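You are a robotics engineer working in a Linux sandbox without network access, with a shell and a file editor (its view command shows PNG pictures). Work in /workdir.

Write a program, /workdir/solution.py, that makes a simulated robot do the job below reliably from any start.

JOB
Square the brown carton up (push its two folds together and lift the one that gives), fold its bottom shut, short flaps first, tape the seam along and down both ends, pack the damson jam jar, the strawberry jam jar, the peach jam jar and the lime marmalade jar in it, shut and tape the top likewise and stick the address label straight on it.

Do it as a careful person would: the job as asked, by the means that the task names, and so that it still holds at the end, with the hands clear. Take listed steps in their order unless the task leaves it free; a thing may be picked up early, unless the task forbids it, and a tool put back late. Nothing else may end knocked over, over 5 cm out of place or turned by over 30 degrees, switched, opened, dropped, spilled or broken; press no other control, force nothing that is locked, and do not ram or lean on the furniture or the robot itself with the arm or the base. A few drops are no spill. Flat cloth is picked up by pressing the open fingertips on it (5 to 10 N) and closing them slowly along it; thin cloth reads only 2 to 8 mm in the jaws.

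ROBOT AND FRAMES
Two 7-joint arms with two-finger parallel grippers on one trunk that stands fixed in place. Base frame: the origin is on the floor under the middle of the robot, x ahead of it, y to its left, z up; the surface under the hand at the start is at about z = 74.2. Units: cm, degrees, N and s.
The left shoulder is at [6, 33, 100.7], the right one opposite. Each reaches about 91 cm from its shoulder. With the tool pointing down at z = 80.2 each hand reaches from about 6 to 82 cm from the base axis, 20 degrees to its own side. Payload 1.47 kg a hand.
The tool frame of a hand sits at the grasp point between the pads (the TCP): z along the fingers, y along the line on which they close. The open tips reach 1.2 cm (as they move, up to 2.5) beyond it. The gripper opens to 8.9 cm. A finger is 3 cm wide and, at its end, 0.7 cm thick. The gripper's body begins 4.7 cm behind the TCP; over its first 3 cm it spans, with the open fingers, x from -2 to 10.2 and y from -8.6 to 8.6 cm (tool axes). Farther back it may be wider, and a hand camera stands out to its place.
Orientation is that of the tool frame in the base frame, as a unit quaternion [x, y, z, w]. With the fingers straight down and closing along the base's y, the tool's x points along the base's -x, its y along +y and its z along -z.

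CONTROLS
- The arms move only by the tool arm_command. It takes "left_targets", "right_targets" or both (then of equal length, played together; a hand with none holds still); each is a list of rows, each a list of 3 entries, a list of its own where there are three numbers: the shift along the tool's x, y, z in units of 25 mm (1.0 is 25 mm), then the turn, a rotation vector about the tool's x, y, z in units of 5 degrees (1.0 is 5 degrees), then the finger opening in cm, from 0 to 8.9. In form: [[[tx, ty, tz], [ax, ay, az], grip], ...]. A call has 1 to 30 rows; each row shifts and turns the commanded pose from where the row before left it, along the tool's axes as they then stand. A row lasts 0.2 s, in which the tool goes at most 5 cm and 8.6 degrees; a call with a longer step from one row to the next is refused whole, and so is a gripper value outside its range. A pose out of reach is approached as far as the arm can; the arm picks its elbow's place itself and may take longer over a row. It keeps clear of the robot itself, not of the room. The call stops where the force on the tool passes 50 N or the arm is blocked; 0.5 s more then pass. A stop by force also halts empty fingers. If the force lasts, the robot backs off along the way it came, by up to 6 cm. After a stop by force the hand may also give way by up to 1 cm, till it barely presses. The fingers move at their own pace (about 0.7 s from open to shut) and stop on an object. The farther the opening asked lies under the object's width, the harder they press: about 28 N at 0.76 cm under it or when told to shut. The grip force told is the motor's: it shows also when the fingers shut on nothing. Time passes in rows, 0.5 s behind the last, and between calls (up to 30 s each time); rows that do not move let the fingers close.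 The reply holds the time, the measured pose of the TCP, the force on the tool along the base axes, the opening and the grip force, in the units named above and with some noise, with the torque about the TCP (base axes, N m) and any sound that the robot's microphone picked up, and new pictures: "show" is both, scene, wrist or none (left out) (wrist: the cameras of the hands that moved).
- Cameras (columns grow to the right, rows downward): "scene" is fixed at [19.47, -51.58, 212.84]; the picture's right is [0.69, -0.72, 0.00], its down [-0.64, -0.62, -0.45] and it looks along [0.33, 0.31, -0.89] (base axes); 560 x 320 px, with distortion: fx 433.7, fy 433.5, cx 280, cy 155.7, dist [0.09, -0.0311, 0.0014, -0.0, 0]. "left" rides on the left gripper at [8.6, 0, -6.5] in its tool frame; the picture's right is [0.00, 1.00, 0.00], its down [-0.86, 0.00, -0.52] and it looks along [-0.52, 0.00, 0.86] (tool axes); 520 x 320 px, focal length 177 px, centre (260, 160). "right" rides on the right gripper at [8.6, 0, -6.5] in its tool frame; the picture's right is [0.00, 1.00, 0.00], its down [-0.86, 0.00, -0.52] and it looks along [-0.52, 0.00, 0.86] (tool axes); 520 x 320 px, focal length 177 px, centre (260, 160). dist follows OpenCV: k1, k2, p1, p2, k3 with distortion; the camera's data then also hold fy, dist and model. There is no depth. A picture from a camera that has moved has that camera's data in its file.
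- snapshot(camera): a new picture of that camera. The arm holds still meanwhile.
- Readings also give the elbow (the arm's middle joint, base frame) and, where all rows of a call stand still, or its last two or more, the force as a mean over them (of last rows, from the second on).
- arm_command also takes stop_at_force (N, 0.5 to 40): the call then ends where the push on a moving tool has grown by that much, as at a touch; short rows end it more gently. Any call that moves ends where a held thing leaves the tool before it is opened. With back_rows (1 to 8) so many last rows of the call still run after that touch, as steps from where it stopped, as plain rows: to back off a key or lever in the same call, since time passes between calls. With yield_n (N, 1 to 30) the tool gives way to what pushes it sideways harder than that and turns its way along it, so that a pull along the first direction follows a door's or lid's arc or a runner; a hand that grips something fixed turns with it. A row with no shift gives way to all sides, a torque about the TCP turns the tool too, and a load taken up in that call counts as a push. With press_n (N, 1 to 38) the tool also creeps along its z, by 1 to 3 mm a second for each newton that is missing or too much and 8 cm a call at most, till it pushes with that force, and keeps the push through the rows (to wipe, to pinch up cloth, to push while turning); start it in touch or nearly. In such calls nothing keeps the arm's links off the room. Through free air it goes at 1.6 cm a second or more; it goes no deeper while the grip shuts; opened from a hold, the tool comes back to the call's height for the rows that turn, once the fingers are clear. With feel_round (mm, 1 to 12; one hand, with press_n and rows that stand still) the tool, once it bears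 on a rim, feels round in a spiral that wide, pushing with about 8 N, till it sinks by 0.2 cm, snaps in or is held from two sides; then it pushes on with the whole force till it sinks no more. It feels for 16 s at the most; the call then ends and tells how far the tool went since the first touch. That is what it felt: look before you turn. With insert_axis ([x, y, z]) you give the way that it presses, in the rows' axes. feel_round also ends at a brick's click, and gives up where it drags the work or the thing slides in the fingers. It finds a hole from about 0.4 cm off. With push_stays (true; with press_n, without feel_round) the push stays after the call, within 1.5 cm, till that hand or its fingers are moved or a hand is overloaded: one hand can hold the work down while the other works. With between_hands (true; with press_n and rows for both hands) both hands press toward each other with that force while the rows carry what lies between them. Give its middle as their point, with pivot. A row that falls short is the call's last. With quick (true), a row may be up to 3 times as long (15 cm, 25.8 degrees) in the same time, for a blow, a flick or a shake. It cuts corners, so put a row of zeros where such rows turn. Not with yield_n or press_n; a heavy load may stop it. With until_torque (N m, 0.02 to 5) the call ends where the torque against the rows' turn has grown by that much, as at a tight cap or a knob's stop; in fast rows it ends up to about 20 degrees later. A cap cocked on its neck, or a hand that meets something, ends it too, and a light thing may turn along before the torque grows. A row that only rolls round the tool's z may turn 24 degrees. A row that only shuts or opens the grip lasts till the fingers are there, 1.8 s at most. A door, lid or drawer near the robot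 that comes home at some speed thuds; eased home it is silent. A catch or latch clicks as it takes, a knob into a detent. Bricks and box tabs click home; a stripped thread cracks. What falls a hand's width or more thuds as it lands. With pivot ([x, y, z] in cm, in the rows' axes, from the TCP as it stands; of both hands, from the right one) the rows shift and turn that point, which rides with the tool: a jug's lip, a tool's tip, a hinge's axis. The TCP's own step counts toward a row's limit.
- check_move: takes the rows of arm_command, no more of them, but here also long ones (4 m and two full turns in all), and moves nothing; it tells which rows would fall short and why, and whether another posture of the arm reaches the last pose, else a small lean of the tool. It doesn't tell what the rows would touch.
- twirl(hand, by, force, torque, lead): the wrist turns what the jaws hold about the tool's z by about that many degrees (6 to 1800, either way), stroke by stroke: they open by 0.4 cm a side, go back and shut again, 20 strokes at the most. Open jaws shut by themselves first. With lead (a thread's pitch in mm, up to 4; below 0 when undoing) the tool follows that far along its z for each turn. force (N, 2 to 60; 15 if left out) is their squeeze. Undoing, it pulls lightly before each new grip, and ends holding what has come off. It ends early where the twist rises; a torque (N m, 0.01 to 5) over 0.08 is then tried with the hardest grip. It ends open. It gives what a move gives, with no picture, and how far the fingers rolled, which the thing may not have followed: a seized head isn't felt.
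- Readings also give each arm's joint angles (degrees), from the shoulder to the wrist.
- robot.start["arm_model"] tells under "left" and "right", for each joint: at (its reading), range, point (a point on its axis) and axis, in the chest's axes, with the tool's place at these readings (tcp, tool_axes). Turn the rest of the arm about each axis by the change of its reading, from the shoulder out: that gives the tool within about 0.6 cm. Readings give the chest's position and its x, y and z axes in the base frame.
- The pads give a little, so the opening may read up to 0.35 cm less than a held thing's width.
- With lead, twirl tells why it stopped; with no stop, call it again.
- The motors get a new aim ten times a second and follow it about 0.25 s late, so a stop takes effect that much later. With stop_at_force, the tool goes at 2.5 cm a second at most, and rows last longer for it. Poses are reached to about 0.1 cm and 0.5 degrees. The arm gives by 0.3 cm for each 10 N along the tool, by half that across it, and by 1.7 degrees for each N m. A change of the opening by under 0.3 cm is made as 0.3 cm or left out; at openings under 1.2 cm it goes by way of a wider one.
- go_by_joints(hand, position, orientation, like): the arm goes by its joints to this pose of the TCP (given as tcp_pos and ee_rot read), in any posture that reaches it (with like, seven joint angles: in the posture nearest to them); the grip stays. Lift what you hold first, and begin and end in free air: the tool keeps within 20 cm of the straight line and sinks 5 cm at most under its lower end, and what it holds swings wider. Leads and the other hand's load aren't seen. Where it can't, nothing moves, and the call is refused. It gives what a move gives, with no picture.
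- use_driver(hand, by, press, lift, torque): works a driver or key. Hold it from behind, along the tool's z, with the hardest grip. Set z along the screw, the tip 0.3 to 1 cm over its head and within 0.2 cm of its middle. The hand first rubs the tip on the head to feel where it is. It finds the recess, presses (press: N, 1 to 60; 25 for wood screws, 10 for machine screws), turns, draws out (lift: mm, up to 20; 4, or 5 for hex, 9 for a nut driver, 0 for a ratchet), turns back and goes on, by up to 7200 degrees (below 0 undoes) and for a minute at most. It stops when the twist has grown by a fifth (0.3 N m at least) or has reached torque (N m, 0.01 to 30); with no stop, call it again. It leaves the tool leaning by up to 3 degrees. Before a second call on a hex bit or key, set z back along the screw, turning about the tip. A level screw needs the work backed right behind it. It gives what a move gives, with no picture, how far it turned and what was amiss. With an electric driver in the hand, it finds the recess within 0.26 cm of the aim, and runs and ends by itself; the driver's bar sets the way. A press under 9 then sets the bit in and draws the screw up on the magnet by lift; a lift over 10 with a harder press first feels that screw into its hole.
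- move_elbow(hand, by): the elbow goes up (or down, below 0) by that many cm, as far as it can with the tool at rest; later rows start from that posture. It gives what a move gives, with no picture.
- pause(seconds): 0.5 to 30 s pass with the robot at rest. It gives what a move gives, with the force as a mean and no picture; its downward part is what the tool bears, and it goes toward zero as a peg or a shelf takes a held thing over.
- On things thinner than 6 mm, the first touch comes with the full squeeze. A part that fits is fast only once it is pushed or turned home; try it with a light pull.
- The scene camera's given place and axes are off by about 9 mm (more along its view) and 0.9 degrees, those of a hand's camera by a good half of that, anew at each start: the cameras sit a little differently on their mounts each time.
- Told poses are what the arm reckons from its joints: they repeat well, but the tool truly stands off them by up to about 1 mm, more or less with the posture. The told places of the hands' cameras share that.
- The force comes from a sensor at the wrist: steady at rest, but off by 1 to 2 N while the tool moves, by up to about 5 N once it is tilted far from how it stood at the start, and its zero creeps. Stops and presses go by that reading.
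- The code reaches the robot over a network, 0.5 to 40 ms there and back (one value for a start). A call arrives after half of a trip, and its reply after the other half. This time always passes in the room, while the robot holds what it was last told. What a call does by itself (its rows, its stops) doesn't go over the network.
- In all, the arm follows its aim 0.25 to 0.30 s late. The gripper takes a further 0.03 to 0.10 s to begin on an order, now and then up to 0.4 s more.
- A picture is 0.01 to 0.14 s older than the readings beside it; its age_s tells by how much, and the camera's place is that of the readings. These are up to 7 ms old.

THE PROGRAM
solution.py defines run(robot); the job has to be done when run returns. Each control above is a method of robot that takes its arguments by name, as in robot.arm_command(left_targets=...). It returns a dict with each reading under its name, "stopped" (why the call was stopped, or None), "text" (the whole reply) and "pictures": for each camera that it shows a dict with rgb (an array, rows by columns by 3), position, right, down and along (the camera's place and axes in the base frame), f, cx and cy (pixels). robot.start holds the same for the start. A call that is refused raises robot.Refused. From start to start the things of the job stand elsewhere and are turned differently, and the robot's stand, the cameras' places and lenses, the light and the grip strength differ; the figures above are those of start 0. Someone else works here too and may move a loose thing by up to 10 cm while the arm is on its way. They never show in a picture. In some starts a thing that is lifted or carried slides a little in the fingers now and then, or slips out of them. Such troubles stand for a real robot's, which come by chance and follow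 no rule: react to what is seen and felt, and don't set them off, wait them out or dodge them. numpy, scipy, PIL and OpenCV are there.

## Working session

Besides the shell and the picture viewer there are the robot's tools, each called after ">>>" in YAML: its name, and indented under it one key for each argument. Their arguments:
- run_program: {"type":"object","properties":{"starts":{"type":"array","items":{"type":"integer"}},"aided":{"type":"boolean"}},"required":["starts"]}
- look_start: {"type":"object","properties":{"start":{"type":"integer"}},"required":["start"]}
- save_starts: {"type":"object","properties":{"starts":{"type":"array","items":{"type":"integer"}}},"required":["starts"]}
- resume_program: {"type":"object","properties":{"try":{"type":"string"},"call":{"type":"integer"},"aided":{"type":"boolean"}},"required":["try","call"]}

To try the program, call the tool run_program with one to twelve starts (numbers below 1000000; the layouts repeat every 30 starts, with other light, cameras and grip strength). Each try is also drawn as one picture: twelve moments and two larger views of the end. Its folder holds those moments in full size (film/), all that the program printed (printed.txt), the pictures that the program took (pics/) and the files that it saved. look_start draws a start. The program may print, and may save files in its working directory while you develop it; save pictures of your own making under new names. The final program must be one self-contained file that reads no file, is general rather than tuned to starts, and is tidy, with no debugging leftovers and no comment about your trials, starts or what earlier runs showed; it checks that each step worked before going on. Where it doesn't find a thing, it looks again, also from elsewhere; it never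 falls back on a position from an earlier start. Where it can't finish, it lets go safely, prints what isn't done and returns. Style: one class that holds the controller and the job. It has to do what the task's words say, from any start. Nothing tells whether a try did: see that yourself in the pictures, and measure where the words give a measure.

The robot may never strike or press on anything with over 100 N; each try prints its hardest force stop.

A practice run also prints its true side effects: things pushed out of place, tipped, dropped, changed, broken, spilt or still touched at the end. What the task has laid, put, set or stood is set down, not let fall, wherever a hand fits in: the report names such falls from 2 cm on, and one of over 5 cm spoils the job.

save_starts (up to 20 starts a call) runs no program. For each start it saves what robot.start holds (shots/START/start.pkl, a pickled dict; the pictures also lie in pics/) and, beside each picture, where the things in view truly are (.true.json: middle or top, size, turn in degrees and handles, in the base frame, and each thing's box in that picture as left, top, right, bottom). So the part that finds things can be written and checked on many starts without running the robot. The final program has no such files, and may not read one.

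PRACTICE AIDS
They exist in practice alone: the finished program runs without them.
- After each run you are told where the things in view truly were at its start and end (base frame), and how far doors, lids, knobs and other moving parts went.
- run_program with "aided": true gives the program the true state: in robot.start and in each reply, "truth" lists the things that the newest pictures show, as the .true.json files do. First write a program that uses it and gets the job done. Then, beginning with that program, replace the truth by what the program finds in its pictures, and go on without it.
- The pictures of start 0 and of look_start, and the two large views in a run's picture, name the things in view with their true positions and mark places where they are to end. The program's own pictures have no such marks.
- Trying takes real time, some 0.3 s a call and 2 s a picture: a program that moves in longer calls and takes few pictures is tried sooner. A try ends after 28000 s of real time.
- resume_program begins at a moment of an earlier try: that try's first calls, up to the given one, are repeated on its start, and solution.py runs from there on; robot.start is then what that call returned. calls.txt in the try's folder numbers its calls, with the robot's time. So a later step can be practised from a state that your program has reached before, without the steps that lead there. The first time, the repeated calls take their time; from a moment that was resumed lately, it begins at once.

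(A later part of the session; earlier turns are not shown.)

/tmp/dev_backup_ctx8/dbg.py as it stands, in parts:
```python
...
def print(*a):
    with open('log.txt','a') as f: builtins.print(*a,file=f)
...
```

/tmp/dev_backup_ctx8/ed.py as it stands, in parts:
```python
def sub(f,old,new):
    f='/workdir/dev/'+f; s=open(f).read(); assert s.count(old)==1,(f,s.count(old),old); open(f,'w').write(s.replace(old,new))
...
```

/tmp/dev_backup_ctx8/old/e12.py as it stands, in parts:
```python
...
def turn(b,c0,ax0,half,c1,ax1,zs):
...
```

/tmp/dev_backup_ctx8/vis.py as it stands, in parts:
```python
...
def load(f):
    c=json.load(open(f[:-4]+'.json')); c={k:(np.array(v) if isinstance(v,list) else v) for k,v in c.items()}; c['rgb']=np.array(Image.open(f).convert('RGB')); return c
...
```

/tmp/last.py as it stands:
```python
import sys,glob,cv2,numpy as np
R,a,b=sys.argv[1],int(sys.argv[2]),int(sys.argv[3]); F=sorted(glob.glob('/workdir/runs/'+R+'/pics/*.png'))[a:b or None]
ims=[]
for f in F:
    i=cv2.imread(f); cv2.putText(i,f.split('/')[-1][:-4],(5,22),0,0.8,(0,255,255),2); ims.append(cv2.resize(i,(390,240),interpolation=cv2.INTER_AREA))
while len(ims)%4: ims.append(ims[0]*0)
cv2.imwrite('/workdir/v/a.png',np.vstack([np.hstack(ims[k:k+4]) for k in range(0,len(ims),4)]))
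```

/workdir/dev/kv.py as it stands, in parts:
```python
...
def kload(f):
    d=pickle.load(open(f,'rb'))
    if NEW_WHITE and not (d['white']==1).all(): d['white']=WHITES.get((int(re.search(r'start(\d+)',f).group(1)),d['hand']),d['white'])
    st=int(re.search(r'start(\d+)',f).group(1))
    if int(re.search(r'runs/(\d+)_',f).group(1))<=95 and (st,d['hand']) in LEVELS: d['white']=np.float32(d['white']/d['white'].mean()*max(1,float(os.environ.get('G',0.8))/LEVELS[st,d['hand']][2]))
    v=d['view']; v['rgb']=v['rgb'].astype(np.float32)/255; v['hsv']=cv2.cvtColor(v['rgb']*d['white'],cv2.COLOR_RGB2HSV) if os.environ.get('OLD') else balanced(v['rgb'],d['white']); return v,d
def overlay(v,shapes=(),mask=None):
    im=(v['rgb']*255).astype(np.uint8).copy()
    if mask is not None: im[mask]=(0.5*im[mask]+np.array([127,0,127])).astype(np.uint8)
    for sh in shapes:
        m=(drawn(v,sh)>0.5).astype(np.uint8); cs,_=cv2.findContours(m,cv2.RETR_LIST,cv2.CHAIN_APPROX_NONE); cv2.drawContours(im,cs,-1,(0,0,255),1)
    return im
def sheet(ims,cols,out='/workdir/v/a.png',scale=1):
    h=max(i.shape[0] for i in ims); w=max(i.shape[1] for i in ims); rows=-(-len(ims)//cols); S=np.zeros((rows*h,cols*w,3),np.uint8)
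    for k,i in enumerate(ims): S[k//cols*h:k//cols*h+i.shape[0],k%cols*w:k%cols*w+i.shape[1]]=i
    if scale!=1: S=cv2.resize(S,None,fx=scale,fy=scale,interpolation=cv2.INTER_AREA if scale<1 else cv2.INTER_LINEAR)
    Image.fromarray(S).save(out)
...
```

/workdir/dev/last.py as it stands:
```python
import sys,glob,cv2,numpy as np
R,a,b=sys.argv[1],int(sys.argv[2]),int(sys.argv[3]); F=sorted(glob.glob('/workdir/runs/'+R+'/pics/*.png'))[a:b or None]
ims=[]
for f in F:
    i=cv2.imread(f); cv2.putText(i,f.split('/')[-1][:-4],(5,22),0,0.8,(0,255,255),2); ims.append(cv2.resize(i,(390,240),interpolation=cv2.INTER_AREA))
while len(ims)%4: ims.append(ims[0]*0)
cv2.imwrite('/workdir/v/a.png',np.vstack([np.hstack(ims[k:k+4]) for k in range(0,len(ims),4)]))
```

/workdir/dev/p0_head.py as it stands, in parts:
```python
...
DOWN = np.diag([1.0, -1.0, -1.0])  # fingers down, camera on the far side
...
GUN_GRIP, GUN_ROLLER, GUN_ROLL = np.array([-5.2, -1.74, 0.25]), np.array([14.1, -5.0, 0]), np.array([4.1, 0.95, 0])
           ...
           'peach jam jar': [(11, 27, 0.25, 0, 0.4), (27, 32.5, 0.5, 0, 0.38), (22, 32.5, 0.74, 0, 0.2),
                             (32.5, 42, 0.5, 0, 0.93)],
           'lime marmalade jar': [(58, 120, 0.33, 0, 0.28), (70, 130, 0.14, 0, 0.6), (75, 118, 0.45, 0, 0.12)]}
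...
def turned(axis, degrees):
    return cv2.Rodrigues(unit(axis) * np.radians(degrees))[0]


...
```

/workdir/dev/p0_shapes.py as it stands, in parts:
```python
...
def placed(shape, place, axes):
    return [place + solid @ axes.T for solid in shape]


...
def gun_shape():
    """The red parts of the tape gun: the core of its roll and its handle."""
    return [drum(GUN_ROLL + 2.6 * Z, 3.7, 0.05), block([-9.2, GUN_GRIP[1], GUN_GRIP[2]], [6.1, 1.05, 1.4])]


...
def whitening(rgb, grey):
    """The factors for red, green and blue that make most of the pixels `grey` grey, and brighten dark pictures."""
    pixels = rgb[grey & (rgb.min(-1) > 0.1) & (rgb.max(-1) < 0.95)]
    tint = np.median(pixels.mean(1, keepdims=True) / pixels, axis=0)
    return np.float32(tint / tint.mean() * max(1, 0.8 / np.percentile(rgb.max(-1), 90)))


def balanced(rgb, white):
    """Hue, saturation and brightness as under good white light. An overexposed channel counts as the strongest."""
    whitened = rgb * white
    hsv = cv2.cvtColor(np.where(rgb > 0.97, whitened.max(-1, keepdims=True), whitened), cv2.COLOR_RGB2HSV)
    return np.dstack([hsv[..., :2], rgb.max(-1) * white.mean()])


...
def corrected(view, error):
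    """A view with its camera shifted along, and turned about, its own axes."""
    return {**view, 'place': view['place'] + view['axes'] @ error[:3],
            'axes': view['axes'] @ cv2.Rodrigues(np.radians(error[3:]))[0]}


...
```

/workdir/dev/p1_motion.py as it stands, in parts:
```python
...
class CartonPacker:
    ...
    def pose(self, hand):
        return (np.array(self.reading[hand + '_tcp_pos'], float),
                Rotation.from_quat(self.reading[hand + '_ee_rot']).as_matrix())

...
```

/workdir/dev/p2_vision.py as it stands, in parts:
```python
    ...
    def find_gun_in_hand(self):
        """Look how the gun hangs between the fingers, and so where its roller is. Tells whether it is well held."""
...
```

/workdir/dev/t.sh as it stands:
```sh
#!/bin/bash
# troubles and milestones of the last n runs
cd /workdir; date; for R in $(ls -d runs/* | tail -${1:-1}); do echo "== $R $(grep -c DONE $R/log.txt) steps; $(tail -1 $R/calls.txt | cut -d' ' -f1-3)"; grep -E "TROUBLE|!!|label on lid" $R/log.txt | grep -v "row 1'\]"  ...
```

View /workdir/v/a.png

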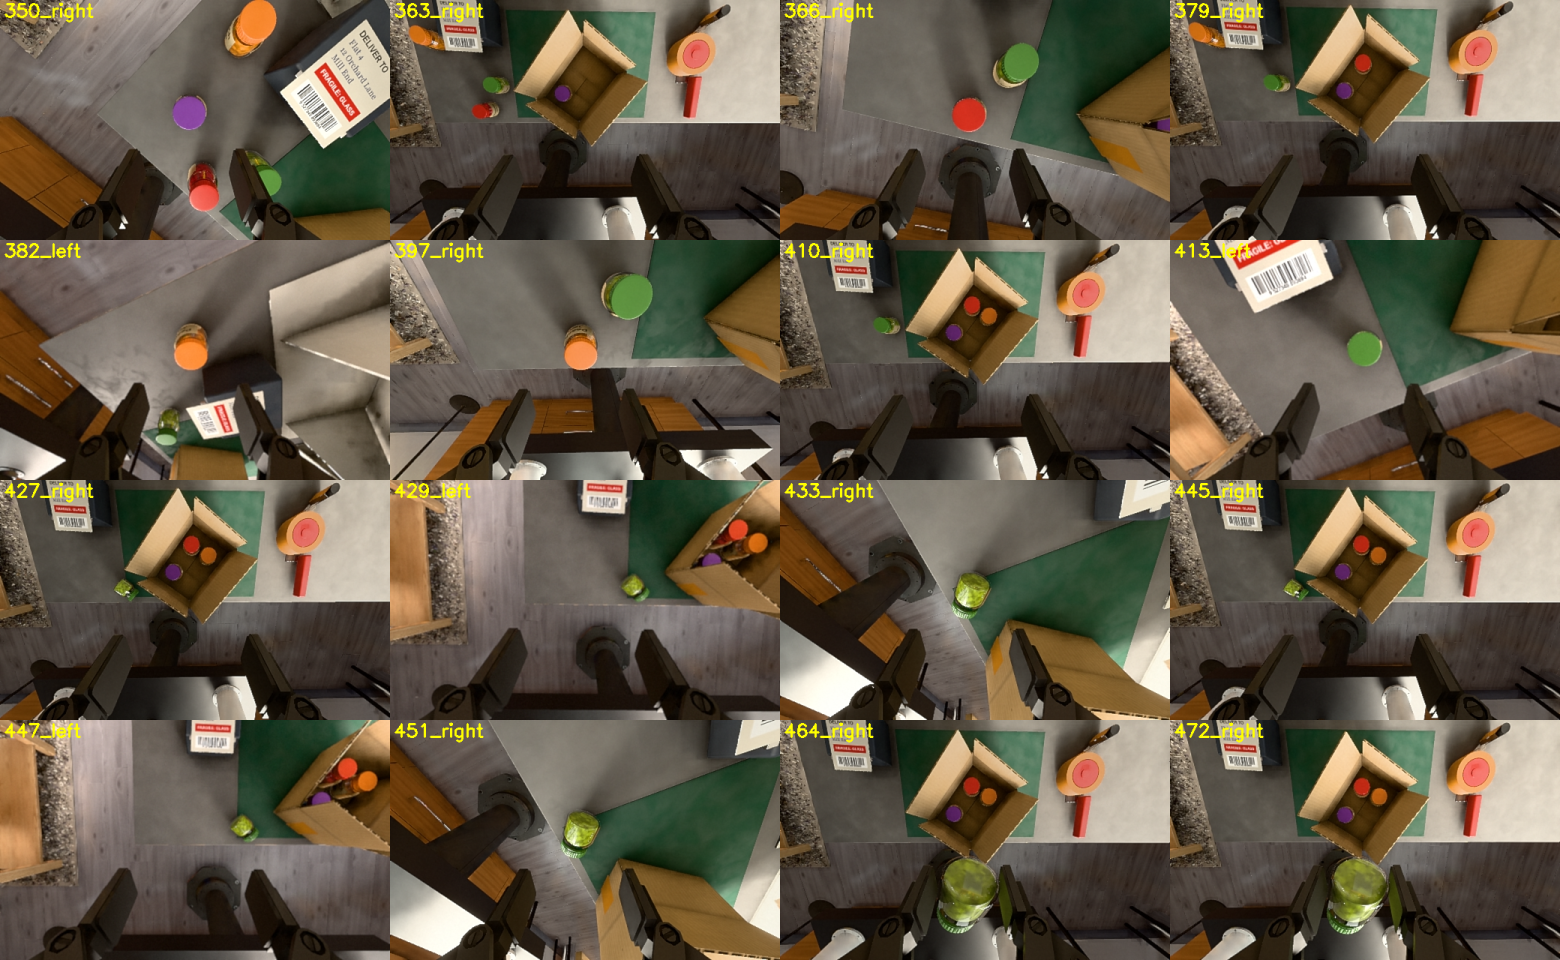

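```bash
cd /workdir && awk '$1>=318 && $1<=376' runs/097_start311/calls.txt | awk '{printf "%s:%s:%s ", $1,$2,substr($4,1,4)}'; echo; ls runs/097_start311/pics/*.png | xargs -n1 basename | tr '\n' ' ' | cut -c200-; N=$(ls runs/097_start311/pics/*.png | wc -l); python3 dev/last.py 097_start311 -40 -24
```

```text
318:606.5:arm_ 319:607.3:go_b 320:609.6:arm_ 321:609.6:snap 322:611.3:arm_ 323:615.2:arm_ 324:615.2:snap 325:617.4:arm_ 326:619.9:arm_ 327:622.4:arm_ 328:623.9:arm_ 329:627.7:arm_ 330:636.3:arm_ 331:637.2:arm_ 332:638.8:arm_ 333:639.9:arm_ 334:641.1:go_b 335:643.1:arm_ 336:643.1:snap 337:644.9:go_b 338:647.8:arm_ 339:647.8:snap 340:649.2:arm_ 341:651.1:arm_ 342:651.1:snap 343:652.3:arm_ 344:653.7:arm_ 345:653.7:snap 346:656.2:arm_ 347:656.2:snap 348:657.1:arm_ 349:658.6:arm_ 350:659.6:arm_ 351:661.5:go_b 352:662.2:arm_ 353:663.0:go_b 354:664.3:arm_ 355:664.3:snap 356:667.0:arm_ 357:667.0:snap 358:667.9:arm_ 359:669.7:go_b 360:672.2:arm_ 361:672.2:snap 362:673.3:arm_ 363:675.2:go_b 364:676.6:arm_ 365:676.6:snap 366:677.8:arm_ 367:679.5:go_b 368:680.2:go_b 369:683.3:arm_ 370:683.3:snap 371:685.3:arm_ 372:688.6:arm_ 373:688.6:snap 374:689.9:arm_ 375:691.3:arm_ 376:691.3:snap 
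.png 078_right.png 102_right.png 111_right.png 119_right.png 124_left.png 155_right.png 160_right.png 164_right.png 169_right.png 174_right.png 247_right.png 249_right.png 251_right.png 256_left.png 261_right.png 287_right.png 306_right.png 325_right.png 333_right.png 346_right.png 349_left.png 353_right.png 366_right.png 369_right.png 382_right.png 385_left.png 388_left.png 391_left.png 393_left.png 402_right.png 404_left.png 408_left.png 412_right.png 417_left.png 420_left.png 423_left.png 425_left.png 434_right.png 436_left.png 440_left.png 444_right.png 449_left.png 452_left.png 455_left.png 457_left.png 469_right.png 471_left.png 475_left.png 479_right.png 484_left.png 487_left.png 490_left.png 492_left.png 501_right.png 503_left.png 507_left.png 511_right.png 516_left.png 519_left.png 522_left.png 524_left.png 
```

View /workdir/v/a.png

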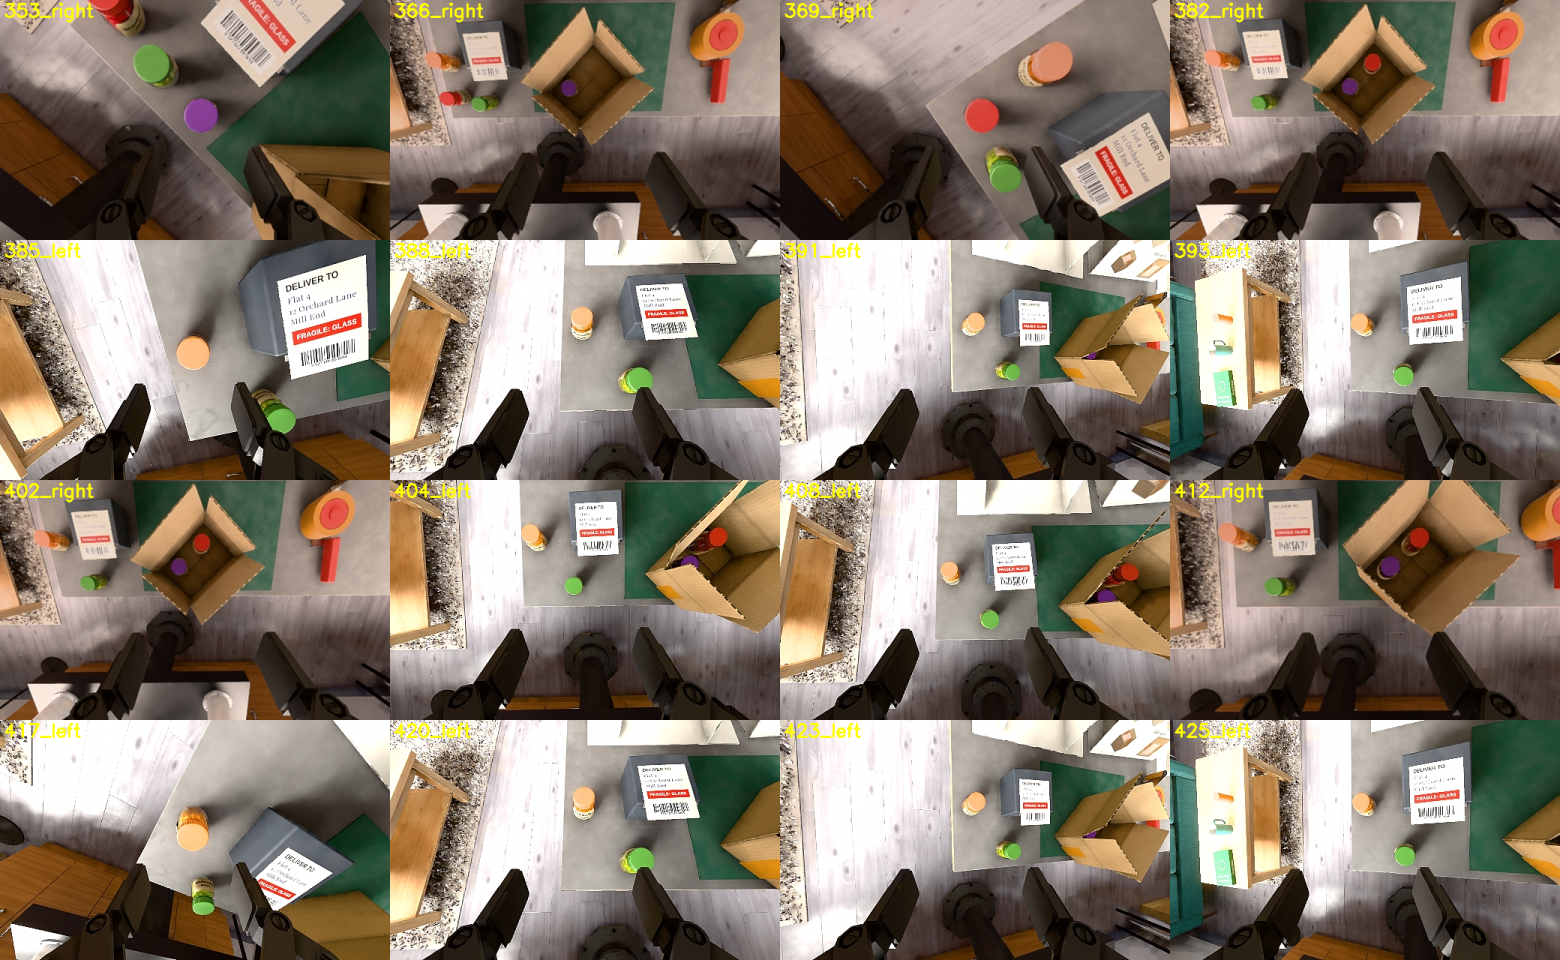

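```bash
cd /workdir && cat dev/lidhsv.py | head -30; cat dev/colours.py | head -30; python3 - <<'E'
exec(open('/workdir/dev/kv.py').read())
for n,(c,r),(tc,tr) in (('385_left',(193,353-240),(210,280-240)),('388_left',(582-390,316-240),(590-390,355-240)),('417_left',(193,838-720),(250,780-720)),('404_left',(532-390,533-480),(545-390,570-480))):
    rgb=np.array(Image.open(f'runs/097_start311/pics/{n}.png'))[...,:3].astype(np.float32)/255; rgb=cv2.GaussianBlur(rgb,(0,0),0.7)
    c,r,tc,tr=[int(x*4/3) for x in (c,r,tc,tr)]
    t=rgb[tr-5:tr+5,tc-5:tc+5]; w=whitening(t,True); w/=w.mean()
    print(n,rgb[r-3:r+3,c-3:c+3].mean((0,1)),'table',t.mean((0,1)),w,balanced(rgb,w)[r-3:r+3,c-3:c+3].mean((0,1)), np.percentile(rgb.max(-1),90))
E
```

```text
exec(open('/workdir/dev/cardbench.py').read().split("if __name__")[0])
import glob
rows={n:[] for n in JARS}
for f in sorted(glob.glob('runs/0[67]*/k*_right.pkl')):
    d=pickle.load(open(f,'rb'))
    if np.ndim(d['box'][3])<2 or d['box'][2]!='upright' or d['box'][3][1,0]>20 or d['box'][3][1,1]>-10 or d['pose'][0][2]<105: continue
    view,d=kload(f)
    for n in JARS:
        T=d['truth'].get(n)
        if T and np.linalg.norm((np.array(T['centre'])-d['box'][0])[:2])<8 and T['centre'][2]<79 and np.linalg.norm((view['place']-d['box'][0])[:2])<8:
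            p=project(view,np.array(T['centre'])+3.1*Z); c,r=int(p[0]),int(p[1])
            rows[n].append(np.median(view['hsv'][r-3:r+4,c-3:c+4].reshape(-1,3),axis=0))
for n,R in rows.items():
    R=np.array(R); R[:,0]=(R[:,0]+30)%360-30; print(n,len(R)); print(np.percentile(R,[0,2,50,98,100],axis=0).T)
exec(open('/workdir/dev/kv.py').read())
P=[];C=[];Tp=[];S=[]
for f in sorted(glob.glob('/workdir/runs/06[35]*/k*.pkl')):
    v,d=kload(f); T=d['truth']
    if (d['white']==1).all(): continue
    def samp(p,r=1):
        if ((p-v['place'])@v['axes'][:,2])<3: return None
        x,y=project(v,p).astype(int)
        if 3<x<517 and 3<y<317 and v['clear'][y-2:y+3,x-2:x+3].all(): return np.median(v['hsv'][y-r:y+r+1,x-r:x+r+1].reshape(-1,3),0)
    for nm,L in(('peach jam jar',P),('strawberry jam jar',S)):
      if nm in T:
        c=np.array(T[nm]['centre'])
        if c[2]<78.3 and v['place'][2]>90:
            s=samp(c+3.1*Z)
            if s is not None: L.append([*s,c[2]>77.6])
    mid,u,st,le=d['box']; vv=np.cross(Z,u)
    if st=='upright' and le[1].min()==90 or st=='on flaps' and le[0].min()==90:
        if d['hand']=='right' and np.linalg.norm((v['place']-mid)[:2])<8:
            for t,L in((0,Tp),(5.8,C),(-5.8,C)):
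                s=samp(mid+LID*Z+t*vv-8*u)
                if s is not None: L.append(s)
    if st=='flat' and d['hand']=='right' and np.linalg.norm((v['place']-mid)[:2])<8:
        s=samp(mid+3*u+2*vv)
        if s is not None: C.append(s)

ims=[]
for k in (1,2):
    im=np.full((400,600,3),255,np.uint8); xy=lambda h,y:(int((h+15)*8),int(400-390*y))
    for h in range(-10,60,10): cv2.line(im,xy(h,0),xy(h,1),(220,220,220)); cv2.putText(im,str(h),xy(h,0.01),0,0.4,(0,0,0))
    for y in np.arange(0.1,1.01,0.1): cv2.line(im,xy(-15,y),xy(60,y),(220,220,220)); cv2.putText(im,'%.1f'%y,xy(-15,y),0,0.4,(0,0,0))
385_left [1.   0.75 0.53] table [0.53 0.5  0.48] [0.95 1.   1.05] [28.96  0.42  1.  ] 0.99805635
388_left [1.   0.78 0.55] table [0.69 0.67 0.64] [0.96 1.   1.04] [32.41  0.4   1.  ] 0.99823314
417_left [1.   0.81 0.55] table [0.63 0.61 0.58] [0.96 1.   1.04] [35.75  0.4   1.  ] 0.99885726
404_left [1.   0.77 0.53] table [0.71 0.68 0.65] [0.96 1.   1.04] [32.58  0.42  1.  ] 0.9798549
```

```bash
cd /workdir && ls runs/097_start319/pics/*.png | xargs -n1 basename | sed 's/.png//; s/_right/r/; s/_left/l/' | tr '\n' ' '; python3 dev/last.py 097_start319 -44 -24
```

```text
000l 000r 000_scene 007r 011l 012r 018l 019r 026l 027r 035r 037r 044r 068r 092r 1003l 1008l 1016r 101r 1055r 110r 115l 146r 151r 155r 161r 173r 176r 180r 184r 190r 202r 204r 209r 213r 218r 231r 233r 237r 241r 246r 258r 261r 265r 269r 274r 291r 293r 296l 311r 315r 319r 324r 336r 338r 343r 347r 352r 364r 366r 370r 374r 380r 391r 393r 398r 402r 407r 419r 421r 425r 429r 434r 450r 452r 455l 470r 474r 478r 483r 495r 497r 501r 505r 510r 522r 524r 528r 532r 537r 542r 614r 616r 618r 623l 627r 663r 680r 699r 706r 719r 722l 727l 741r 753r 756r 768r 771l 785r 795r 797l 802l 816r 828r 831l 844r 857r 864r 868l 895r 899r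 903r 908r 912r 994r 996r 998r 
```

View /workdir/v/a.png

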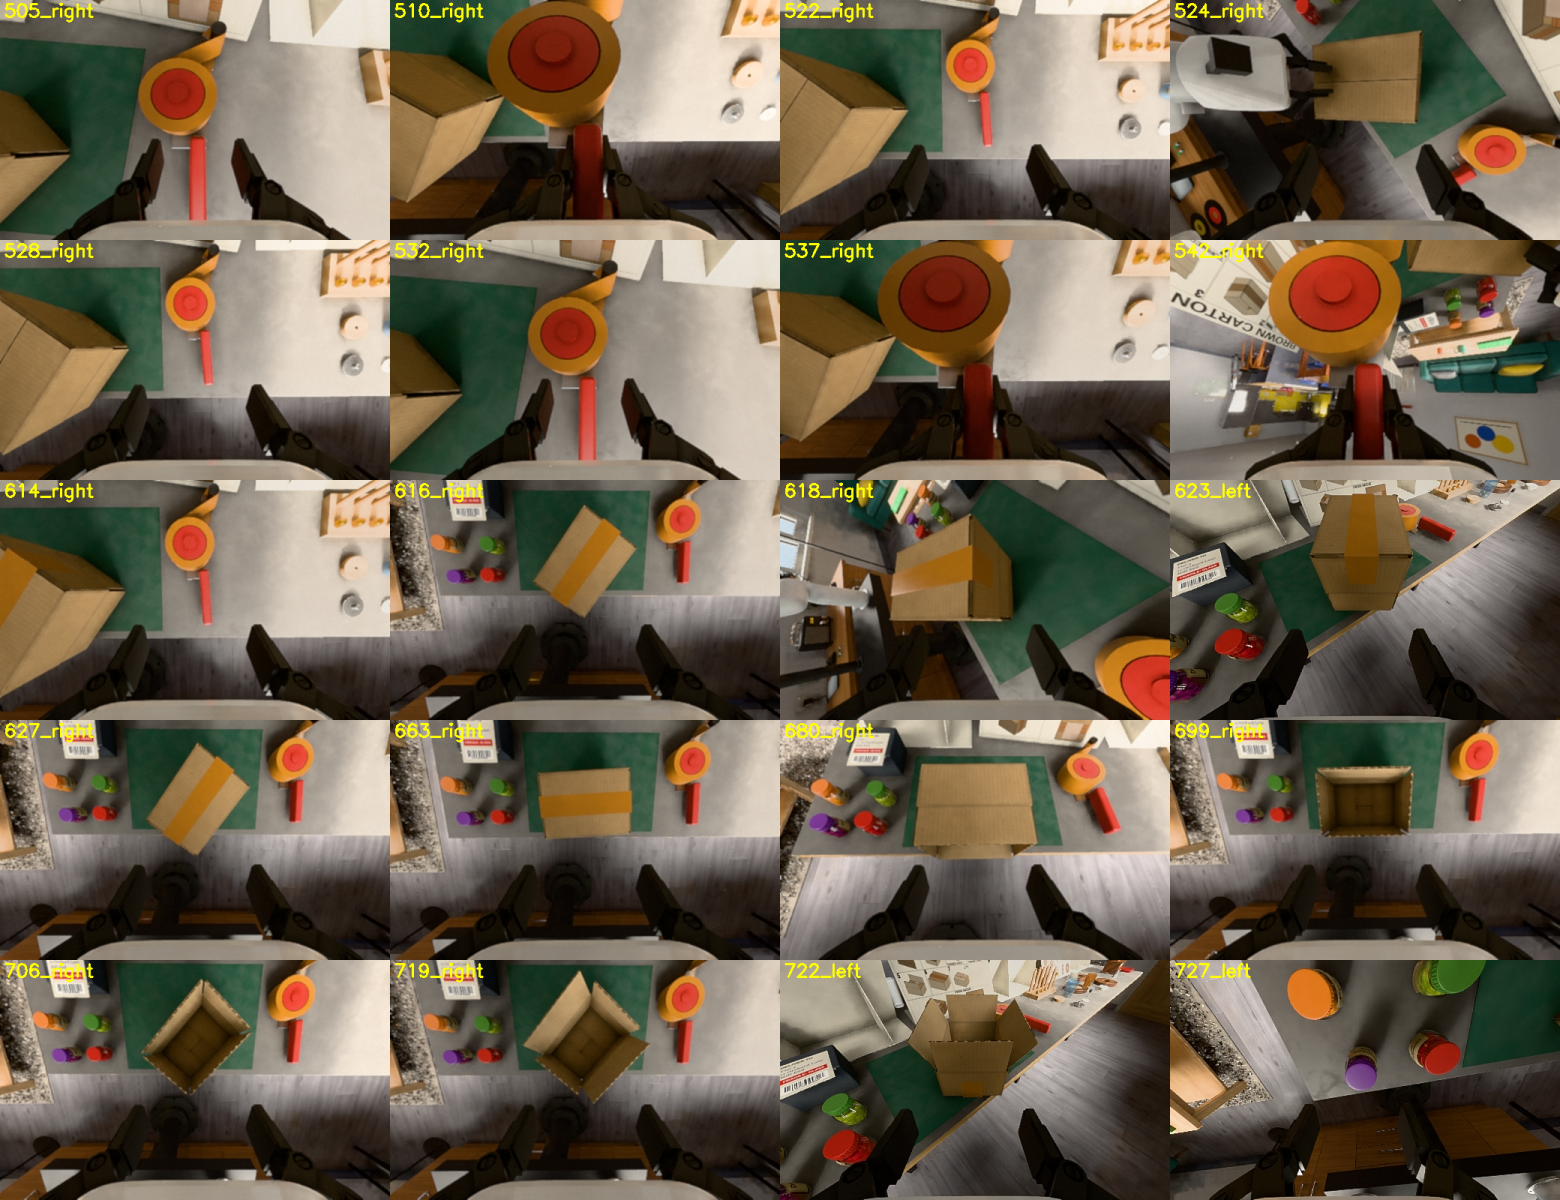

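```bash
cd /workdir && python3 - <<'E'
exec(open('dev/ed.py').read())
sub('p0_head.py',"(32.5, 42, 0.5, 0, 0.93)],","(32.5, 42, 0.5, 0, 0.93), (27, 48, 0.3, 0, 0.975)],")
E
sed -i 's/        if not os.path.exists(run+.\/states.pkl.): continue/        if not os.path.exists(run+"\/states.pkl") or not os.path.exists(run+"\/log.txt"): continue/' dev/jarbench.py; sed -i 's/    if not os.path.exists(run+.\/states.pkl.): continue/    if not os.path.exists(run+"\/states.pkl") or not os.path.exists(run+"\/log.txt"): continue/' dev/tapebench.py; dev/b.sh dev/x1.py; cat dev/truth.py
```

```text
import builtins, pickle
REFUSED_FREE=0
np.set_printoptions(precision=2,suppress=True,linewidth=200)
def log(*a):
    with open('log.txt','a') as f: builtins.print(*a,file=f)
def r1(v): return '['+','.join('%.1f'%x for x in v)+']'
class Dev(CartonPacker):
    ncall=0; verbose=True; shots=0
    def call(s,name,**kw):
        with open('states.pkl','ab') as f: pickle.dump((s.ncall,{k:v for k,v in s.__dict__.items() if k not in('robot','reading','overview','peek','heard')}),f)
        s.ncall+=1; before={h:(s.reading[h+'_joint angles'],s.aim[h]) for h in HANDS}; r=s.logged(name,kw)
        with open('calls.pkl','ab') as f: pickle.dump(dict(n=s.ncall,name=name,kw=kw,before=before,after={k:v for k,v in r.items() if k not in('pictures','truth')}),f)
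        if (r['stopped'] and 'as was asked' not in r['stopped']) or 'out of reach' in r['text']:
            log('  !!',s.ncall,(r['stopped'] or '')[:110],[l[:210] for l in r['text'].split('\n') if 'out of reach' in l],[[int(x) for x in s.reading[h+'_joint angles']] for h in HANDS])
            if s.strict and ('passed its limit' in (r['stopped'] or '') or 'blocked' in (r['stopped'] or '')): s.need(False,'hard stop')
        snd=[l for l in r['text'].split('\n') if 'ound' in l or 'heard' in l or 'microphone' in l]
        s.heard=s.heard+[l.replace('heard: ','') for l in snd]
        return r
    def logged(s,name,kw):
        try: return super().call(name,**kw)
        except Refusal as e: s.ncall-=REFUSED_FREE; log('  !!',s.ncall,name,e); raise
    def T(s):
        T=s.reading.get('truth',[]); T=T['things'] if isinstance(T,dict) else T
        return {t['name'].replace('brown carton ',''):t for t in T}
    def mark(s,tag,*values):
        if values: return log(s.ncall,tag,*[np.round(v,2) if v is not None and not isinstance(v,str) else v for v in values])
        B=np.array([s.u,s.v,Z]); out=[s.ncall,tag]
        if tag.startswith('roll'):
            p,R=s.pose('right'); a,A,_=s.aim['right']; o=s.at(0,0,LID)
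            return log(*out,'at',r1((B@(p+R@s.roller-o))[::2]),'aim',r1((B@(a+A@s.roller-o))[::2]),'F'+r1(B@s.force('right')),'LF'+r1(B@s.force('left')),*s.noises())
        for h in HANDS:
            out+=[h[0].upper()+r1(B@(s.tips(h)-s.middle)),'F'+r1(B@s.force(h)),'w%.1f'%s.opening(h),str([int(x) for x in s.reading[h+'_joint angles']]).replace(' ','')]
        if s.held==('right','tape gun') and s.roller is not None and s.opening('right')>1.5 and s.aim['right'][2]==0:
            p,R=s.pose('right'); out+=['roller'+r1(B@(p+R@s.roller-s.at(0,0,LID)))]
        if tag in('flat','lifted'): out+=['span %.2f'%np.linalg.norm(s.tips('left')-s.tips('right'))]
        log(*out,*s.noises())
        if s.verbose and tag in s.peek: s.state()
    heard=[]
    def noises(s): h,s.heard=s.heard,[]; return h
    peek=(); strict=True
    def state(s,cam='scene'):
        s.call('snapshot',camera=cam); T=s.T(); B=np.array([s.u,s.v,Z])
        nm=lambda n:''.join(w[:2] if w in('back','bottom') else w[0] for w in n.split() if w!='flap')
        log('     ',' '.join(f"{nm(n)}={t['now']}" for n,t in T.items() if 'now' in t),'|',*[nm(n)+r1(B@(np.array(t['centre'])-s.middle)) for n,t in T.items() if n.endswith(('wall','carton')) or ' jar' in n and np.linalg.norm(np.array(t['centre'])-s.middle)<12],T.get('inside',{}).get('yaw'))
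    def view(s,hand,picture=None):
        v=super().view(hand,picture)
        pickle.dump(dict(view={**v,'rgb':(v['rgb']*255).astype(np.uint8),'hsv':None},white=s.white[hand],truth=s.T(),hand=hand,pose=s.pose(hand),box=(s.middle,s.u,s.stance,s.leans),gun=s.gun,mat=s.mat),open('k%03d_%s.pkl'%(s.ncall,hand),'wb')); return v
    def fit_carton(s,view,stance,any_flaps):
        r=super().fit_carton(view,stance,any_flaps)
        if any_flaps: s.call('snapshot',camera='scene'); log('      flaps',' '.join(f"{n}={t['now']}" for n,t in s.T().items() if 'now' in t and 'flap' in n))
        T=s.T()
        if r[0]>GOOD_FIT and 'left wall' in T and 'right wall' in T and s.stance!='flat':
            l,q=np.array(T['left wall']['centre']),np.array(T['right wall']['centre']); log('      true',r1((l+q)/2),'%.1f'%((bearing(q-l)+180)%180-180),'wall',T['left wall'].get('now'))
        return r

def resumed(robot):
    import base64; b=Dev(robot); b.__dict__.update(pickle.loads(base64.b64decode(STATE))); return b
def guarded(b,job):
    try: job()
    except Trouble as e: log('GAVE UP',repr(e))
    b.state()
```

>>> run_program:
  starts: [311,319,321]
  aided: true

```text
start 311: the program ran to its end; ended at 1114 s after 607 calls; force stops 0; side effects: none; picture: runs/098_start311/film.png
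truly, at the start (base frame, cm): damson jam jar middle [58.6, -0.4, 77.1], turned 26.0 degrees; brown carton inside top [65.5, -24.9, 81.5], turned -77.0 degrees; strawberry jam jar middle [60.3, 17.1, 77.1], turned 13.0 degrees; peach jam jar middle [71.0, 18.0, 77.1], turned -95.0 degrees; lime marmalade jar middle [58.6, 8.1, 77.1], turned 110.0 degrees; address label middle [71.2, 2.6, 81.5], turned -87.0 degrees; brown carton left bottom flap middle [61.1, -22.8, 75.0], turned to 0.0 degrees (shut 90.0, open 0.0); brown carton front bottom flap middle [61.4, -25.9, 74.4], turned to 0.0 degrees (shut 90.0, open 0.0); brown carton left wall middle [68.6, -21.1, 75.0], turned to 2.0 degrees (shut 90.0, open 0.0); brown carton back bottom flap middle [64.6, -39.5, 75.3], turned to 0.0 degrees (shut 90.0, open 0.0); brown carton left top flap middle [76.2, -19.3, 75.0], turned to 0.0 degrees (shut 90.0, open 0.0); brown carton back wall middle [72.5, -37.6, 75.3], turned to 178.0 degrees (shut 90.0, open 0.0); brown carton front top flap middle [77.2, -22.2, 74.4], turned to 0.0 degrees (shut 90.0, open 0.0); label feeder middle [73.8, 2.7, 77.7], turned -87.0 degrees; brown carton back top flap middle [80.4, -35.8, 75.3], turned to 0.0 degrees (shut 90.0, open 0.0)
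truly, at the end (base frame, cm): brown carton middle [68.8, -15.3, 78.9], turned -42.0 degrees; address label middle [63.8, -20.3, 83.7], turned -132.0 degrees; brown carton back top flap middle [61.6, -23.3, 83.5], turned to 90.0 degrees (shut 90.0, open 0.0); brown carton back wall middle [59.2, -26.0, 78.9], turned to 90.2 degrees (shut 90.0, open 0.0); brown carton left top flap middle [59.1, -16.2, 83.1], turned to 89.7 degrees (shut 90.0, open 0.0); brown carton right top flap middle [68.9, -25.0, 83.1], turned to 89.7 degrees (shut 90.0, open 0.0); brown carton front top flap middle [66.4, -17.9, 83.5], turned to 90.0 degrees (shut 90.0, open 0.0); brown carton left wall middle [56.4, -13.8, 78.9], turned to 89.8 degrees (shut 90.0, open 0.0)
truly, parts that move: brown carton left bottom flap turns from 90 (shut) to 0 (open) degrees: 0 at the start, 0 to 98.7 on the way, 89.7 at the end; brown carton front bottom flap turns from 90 (shut) to 0 (open) degrees: 0 at the start, 0 to 90.3 on the way, 90 at the end; brown carton left wall turns from 90 (shut) to 0 (open) degrees: 2 at the start, 2 to 135 on the way, 89.8 at the end; brown carton back bottom flap turns from 90 (shut) to 0 (open) degrees: 0 at the start, 0 to 90.3 on the way, 90 at the end; brown carton left top flap turns from 90 (shut) to 0 (open) degrees: 0 at the start, -4.2 to 90 on the way, 89.7 at the end; brown carton back wall turns from 90 (shut) to 0 (open) degrees: 178 at the start, 45 to 178 on the way, 90.2 at the end; brown carton front top flap turns from 90 (shut) to 0 (open) degrees: 0 at the start, -62.7 to 90.3 on the way, 90 at the end; brown carton back top flap turns from 90 (shut) to 0 (open) degrees: 0 at the start, -61.2 to 90.3 on the way, 90 at the end

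start 319: the program ran to its end; ended at 1253 s after 669 calls; force stops 0; side effects: none; picture: runs/098_start319/film.png
truly, at the start (base frame, cm): brown carton middle [66.7, -11.9, 74.4], turned -89.0 degrees; damson jam jar middle [65.0, 21.2, 77.1], turned 55.0 degrees; brown carton inside top [62.8, -12.0, 81.5], turned -89.0 degrees; strawberry jam jar middle [65.4, 10.8, 77.1], turned 173.0 degrees; peach jam jar middle [74.9, 24.1, 77.1], turned 25.0 degrees; lime marmalade jar middle [74.5, 10.0, 77.1], turned 81.0 degrees; address label middle [86.0, 13.0, 81.5], turned -90.0 degrees; brown carton left bottom flap middle [58.9, -9.0, 75.0], turned to 0.0 degrees (shut 90.0, open 0.0); brown carton front bottom flap middle [58.6, -12.0, 74.4], turned to 0.0 degrees (shut 90.0, open 0.0); brown carton back bottom flap middle [58.8, -26.0, 75.3], turned to 0.0 degrees (shut 90.0, open 0.0); brown carton left wall middle [66.7, -8.9, 75.0], turned to 2.0 degrees (shut 90.0, open 0.0); brown carton back wall middle [66.9, -25.9, 75.3], turned to 178.0 degrees (shut 90.0, open 0.0); brown carton left top flap middle [74.4, -8.8, 75.0], turned to 0.0 degrees (shut 90.0, open 0.0); brown carton front top flap middle [74.9, -11.8, 74.4], turned to 0.0 degrees (shut 90.0, open 0.0); brown carton back top flap middle [75.0, -25.8, 75.3], turned to 0.0 degrees (shut 90.0, open 0.0)
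truly, at the end (base frame, cm): brown carton middle [72.8, -14.2, 78.9], turned -40.0 degrees; address label middle [67.9, -19.2, 83.7], turned -130.0 degrees; brown carton back top flap middle [65.8, -22.4, 83.5], turned to 90.0 degrees (shut 90.0, open 0.0); brown carton back wall middle [63.5, -25.1, 78.9], turned to 90.0 degrees (shut 90.0, open 0.0); brown carton left top flap middle [63.1, -15.3, 83.1], turned to 89.7 degrees (shut 90.0, open 0.0); brown carton front top flap middle [70.5, -16.9, 83.5], turned to 90.0 degrees (shut 90.0, open 0.0); brown carton left wall middle [60.4, -13.0, 78.9], turned to 90.0 degrees (shut 90.0, open 0.0)
truly, parts that move: brown carton left bottom flap turns from 90 (shut) to 0 (open) degrees: 0 at the start, 0 to 98.4 on the way, 89.7 at the end; brown carton front bottom flap turns from 90 (shut) to 0 (open) degrees: 0 at the start, -1 to 90.3 on the way, 90 at the end; brown carton back bottom flap turns from 90 (shut) to 0 (open) degrees: 0 at the start, -1.5 to 90.4 on the way, 90 at the end; brown carton left wall turns from 90 (shut) to 0 (open) degrees: 2 at the start, 2 to 135 on the way, 90 at the end; brown carton back wall turns from 90 (shut) to 0 (open) degrees: 178 at the start, 45 to 178 on the way, 90 at the end; brown carton left top flap turns from 90 (shut) to 0 (open) degrees: 0 at the start, -2.5 to 90 on the way, 89.7 at the end; brown carton front top flap turns from 90 (shut) to 0 (open) degrees: 0 at the start, -62.5 to 90.4 on the way, 90 at the end; brown carton back top flap turns from 90 (shut) to 0 (open) degrees: 0 at the start, -60.3 to 90.3 on the way, 90 at the end

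start 321: the program ran to its end; ended at 1200 s after 647 calls; force stops 0; side effects: none; picture: runs/098_start321/film.png
truly, at the start (base frame, cm): brown carton middle [60.9, -10.0, 74.4], turned -96.0 degrees; damson jam jar middle [60.5, 24.8, 77.1], turned 36.0 degrees; brown carton inside top [57.0, -9.6, 81.5], turned -96.0 degrees; strawberry jam jar middle [53.1, 12.2, 77.1], turned -3.0 degrees; peach jam jar middle [73.3, 24.4, 77.1], turned -159.0 degrees; lime marmalade jar middle [60.8, 7.7, 77.1], turned -64.0 degrees; address label middle [74.9, 11.9, 81.5], turned -92.0 degrees; brown carton back bottom flap middle [51.3, -23.1, 75.3], turned to 0.0 degrees (shut 90.0, open 0.0); brown carton front bottom flap middle [52.8, -9.1, 74.4], turned to 0.0 degrees (shut 90.0, open 0.0); brown carton left bottom flap middle [53.5, -6.2, 75.0], turned to 0.0 degrees (shut 90.0, open 0.0); brown carton back wall middle [59.4, -23.9, 75.3], turned to 178.0 degrees (shut 90.0, open 0.0); brown carton left wall middle [61.2, -7.0, 75.0], turned to 2.0 degrees (shut 90.0, open 0.0); brown carton back top flap middle [67.5, -24.8, 75.3], turned to 0.0 degrees (shut 90.0, open 0.0); brown carton left top flap middle [68.9, -7.8, 75.0], turned to 0.0 degrees (shut 90.0, open 0.0); brown carton front top flap middle [69.0, -10.9, 74.4], turned to 0.0 degrees (shut 90.0, open 0.0); label feeder middle [77.5, 11.8, 77.7], turned -92.0 degrees
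truly, at the end (base frame, cm): brown carton middle [64.6, -11.5, 78.9], turned -38.0 degrees; address label middle [60.0, -17.2, 83.7], turned -128.0 degrees; brown carton back top flap middle [58.1, -20.1, 83.5], turned to 90.0 degrees (shut 90.0, open 0.0); brown carton back wall middle [55.9, -22.9, 78.9], turned to 90.8 degrees (shut 90.0, open 0.0); brown carton right top flap middle [65.5, -21.3, 83.1], turned to 89.7 degrees (shut 90.0, open 0.0); brown carton left top flap middle [55.1, -13.1, 83.1], turned to 89.7 degrees (shut 90.0, open 0.0); brown carton front top flap middle [62.4, -14.3, 83.5], turned to 90.0 degrees (shut 90.0, open 0.0); brown carton left wall middle [52.2, -10.9, 78.9], turned to 89.2 degrees (shut 90.0, open 0.0)
truly, parts that move: brown carton back bottom flap turns from 90 (shut) to 0 (open) degrees: 0 at the start, -0.4 to 90.3 on the way, 90 at the end; brown carton front bottom flap turns from 90 (shut) to 0 (open) degrees: 0 at the start, 0 to 90.3 on the way, 90 at the end; brown carton left bottom flap turns from 90 (shut) to 0 (open) degrees: 0 at the start, 0 to 102.7 on the way, 89.7 at the end; brown carton back wall turns from 90 (shut) to 0 (open) degrees: 178 at the start, 45.3 to 178 on the way, 90.8 at the end; brown carton left wall turns from 90 (shut) to 0 (open) degrees: 2 at the start, 2 to 134.7 on the way, 89.2 at the end; brown carton back top flap turns from 90 (shut) to 0 (open) degrees: 0 at the start, -59.8 to 90.3 on the way, 90 at the end; brown carton left top flap turns from 90 (shut) to 0 (open) degrees: 0 at the start, -2.9 to 90 on the way, 89.7 at the end; brown carton front top flap turns from 90 (shut) to 0 (open) degrees: 0 at the start, -62.8 to 90.3 on the way, 90 at the end
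```

```bash
cd /workdir && dev/t.sh 3 150 10; grep -E "gun in hand|calibrated" runs/098_start319/log.txt; echo; for R in runs/09[356]*; do echo -n "${R#runs/} "; grep "gun in hand" $R/log.txt | sed -E 's/.*\[ *([-0-9.]+) +([-0-9.]+) +([-0-9.]+) *\] .*/\1,\2/' | tr '\n' ' '; echo; done | cut -c1-110
```

```text
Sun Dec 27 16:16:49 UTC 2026
== runs/098_start311 13 steps; 604 1114.0 s
  !! 156 stopped in row 3 (left hand): the held thing left the tool [] [[49, 28, 0, 102, 47, -1, -39], [-8, -10, 13, 122, 53, 29, 90]]
  !! 520 go_by_joints the robot refused a move (it found no way there; nothing moved)
602 label on lid [-0.33  0.15] 0.28
  (+2 alike)
== runs/098_start319 13 steps; 666 1252.9 s
340 TROUBLE the fingers missed the damson jam jar
  !! 578 go_by_joints the robot refused a move (it found no way there; nothing moved)
664 label on lid [-0.37  0.18] 0.27
  (+2 alike)
== runs/098_start321 13 steps; 644 1200.5 s
321 TROUBLE the fingers missed the damson jam jar
  !! 560 go_by_joints the robot refused a move (it found no way there; nothing moved)
642 label on lid [-0.19 -0.19] -0.04
  (+2 alike)
22 calibrated [ 0.53  0.01 -0.67  0.22  0.25 -0.06] [-0.44  0.24 -0.87  0.27  0.44 -0.13]
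133 gun in hand [48.82 -0.42  0.93] 0.95
137 gun in hand [48.35 -0.32  0.43] 0.96
512 gun in hand [48.26 -0.31  0.79] 0.94
516 gun in hand [47.7  -0.17  0.24] 0.96

093_start262 48.72,0.07 47.22,0.44 48.73,0.11 47.29,0.42 
093_start270 45.99,0.04 44.74,0.15 48.51,0.18 47.08,0.31 
093_start271 48.37,0.06 47.26,0.23 49.29,0.11 48.,0.32 
093_start272 46.72,0.16 47.39,0.02 45.88,0. 46.37,-0.1 
093_start273 48.61,0.25 48.87,0.31 48.46,0.25 48.64,0.34 
093_start274 44.94,0.08 46.05,-0.11 45.9,0.07 47.18,-0.17 
093_start275 48.32,-0.01 47.14,0.19 48.54,0.02 47.41,0.25 
093_start276 44.9,0.02 42.65,0.26 45.45,0.13 43.49,0.38 
093_start277 46.5,-0.01 46.08,0.02 45.57,-0.3 45.15,-0.29 
093_start278 45.63,0.14 46.58,0.08 45.12,0.07 45.6,-0.01 
093_start279 46.08,0.14 45.11,0.25 46.47,0.08 44.95,0.26 
093_start280 45.42,0.29 47.14,0.05 44.86,0.28 46.19,0.01 
095_start292 
095_start293 44.87,-0.1 47.94,0.18 60.65,0.83 43.82,-0.09 46.36,0.2 
095_start294 46.9,-0.46 45.58,-0.26 47.04,-0.37 48.94,-0.06 
095_start295 44.97,0.11 46.22,0.52 61.3,0.86 42.78,0.12 43.9,-0.04 
095_start296 47.73,-0.07 46.88,0.04 49.32,0.09 49.1,0.18 
095_start297 48.86,-0.08 47.95,0.17 47.95,0.03 47.63,0.18 
095_start298 47.76,-0.06 47.63,-0.04 47.59,0.03 48.14,-0.06 
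095_start299 47.3,0.23 51.61,0.96 49.49,0.4 49.86,0.38 
096_start292 48.18,0.32 47.11,0.53 45.2,0.13 44.72,0.33 
096_start300 42.61,-0.05 42.68,0.04 43.03,0.04 43.03,0.16 
096_start301 44.16,0.02 44.87,-0.08 44.25,-0.01 44.52,-0.09 
096_start302 44.46,-0.08 46.58,-0.34 44.44,-0.01 46.25,-0.29 
096_start303 50.01,0.01 50.56,-0.16 50.43,0.03 51.13,-0.12 
096_start304 49.05,-0.04 48.44,0.11 49.18,0.08 48.8,0.22 
096_start305 44.12,0.23 44.61,0.13 42.62,0.13 43.25,0.03 
096_start306 45.36,-0.23 45.66,-0.28 44.19,-0.03 45.11,-0.24 44.02,0.02 
096_start307 44.59,-0.16 45.92,-0.35 43.76,0.26 45.61,0.04 
096_start308 44.85,0.11 43.,0.25 44.42,0.02 42.65,0.21 
096_start309 46.49,0.07 45.46,0.24 48.45,0.32 47.93,0.46 
096_start310 44.37,0.02 44.62,0.03 45.37,0.01 45.15,0.05 
```

```bash
cd /workdir && cat > /tmp/g319.py <<'E'
exec(open('/workdir/dev/kv.py').read())
import json
class Q(Off):
    def mark(s,tag,*v): s.last=v
v0,d0=kload('runs/098_start319/k133_right.pkl'); err=np.array([-0.44,0.24,-0.87,0.27,0.44,-0.13])
j=[json.load(open(f)) for f in glob.glob('runs/098_start319/pics/*right.json')]
j=min(j,key=lambda j:np.linalg.norm(j['position']-v0['place'])); A0=np.column_stack([j[a] for a in('right','down','along')]); P0=np.array(j['position']); p,R=d0['pose']
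Rc=A0.T@R; pc=A0.T@(p-P0); print(j['f'],R.T@(P0-p))
ims=[]
for n in (161,190,218,246,274,324,352,380,407,434,483,510,537,542):
    j=json.load(open(f'runs/097_start319/pics/{n}_right.json')); A=np.column_stack([j[a] for a in('right','down','along')]); P=np.array(j['position'])
    rgb=cv2.GaussianBlur(np.array(Image.open(f'runs/097_start319/pics/{n}_right.png'))[...,:3].astype(np.float32)/255,(0,0),0.7)
    v=corrected({**v0,'rgb':rgb,'hsv':balanced(rgb,d0['white']),'place':P,'axes':A},err)
    o=Q(); o.view=lambda h:v; o.pose=lambda h:(P+A@pc,A@Rc); print(n,o.find_gun_in_hand(),o.last)
    val=o.last[0]; turn=turned(Y,-val[0])@DOWN; pl=turn@([val[1],0,val[2]]-GUN_GRIP)
    ims.append(overlay(v,[placed(placed(gun_shape()[:1],pl,turn),*o.pose(0))]))
sheet([ims[0],ims[5],ims[11],ims[12],overlay(v0)],3)
E
python3 /tmp/g319.py
```

```text
177.4 [ 8.72 -0.05 -6.62]
161 True (array([48.41, -0.42,  0.81]), np.float64(0.9504950495049505))
190 True (array([48.44, -0.4 ,  0.84]), np.float64(0.9505))
218 True (array([48.46, -0.36,  0.83]), np.float64(0.9504522613065327))
246 True (array([48.13, -0.41,  0.77]), np.float64(0.9492573023626757))
274 True (array([49.07, -0.35,  0.9 ]), np.float64(0.9523224882340905))
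324 True (array([49.19, -0.53,  0.84]), np.float64(0.9516178421965908))
352 True (array([47.74, -0.47,  0.84]), np.float64(0.9510995370370371))
380 True (array([48.74, -0.49,  0.87]), np.float64(0.9512195121951219))
407 True (array([47.38, -0.39,  0.69]), np.float64(0.947945205479452))
434 True (array([48.71, -0.33,  0.86]), np.float64(0.9516766285077499))
483 True (array([48.98, -0.36,  0.91]), np.float64(0.9512640877246421))
510 True (array([48.31, -0.42,  0.84]), np.float64(0.9507091143508877))
537 True (array([48.39, -0.37,  0.82]), np.float64(0.9514640994785399))
542 True (array([48.35, -0.25,  0.67]), np.float64(0.9526071244192049))
```

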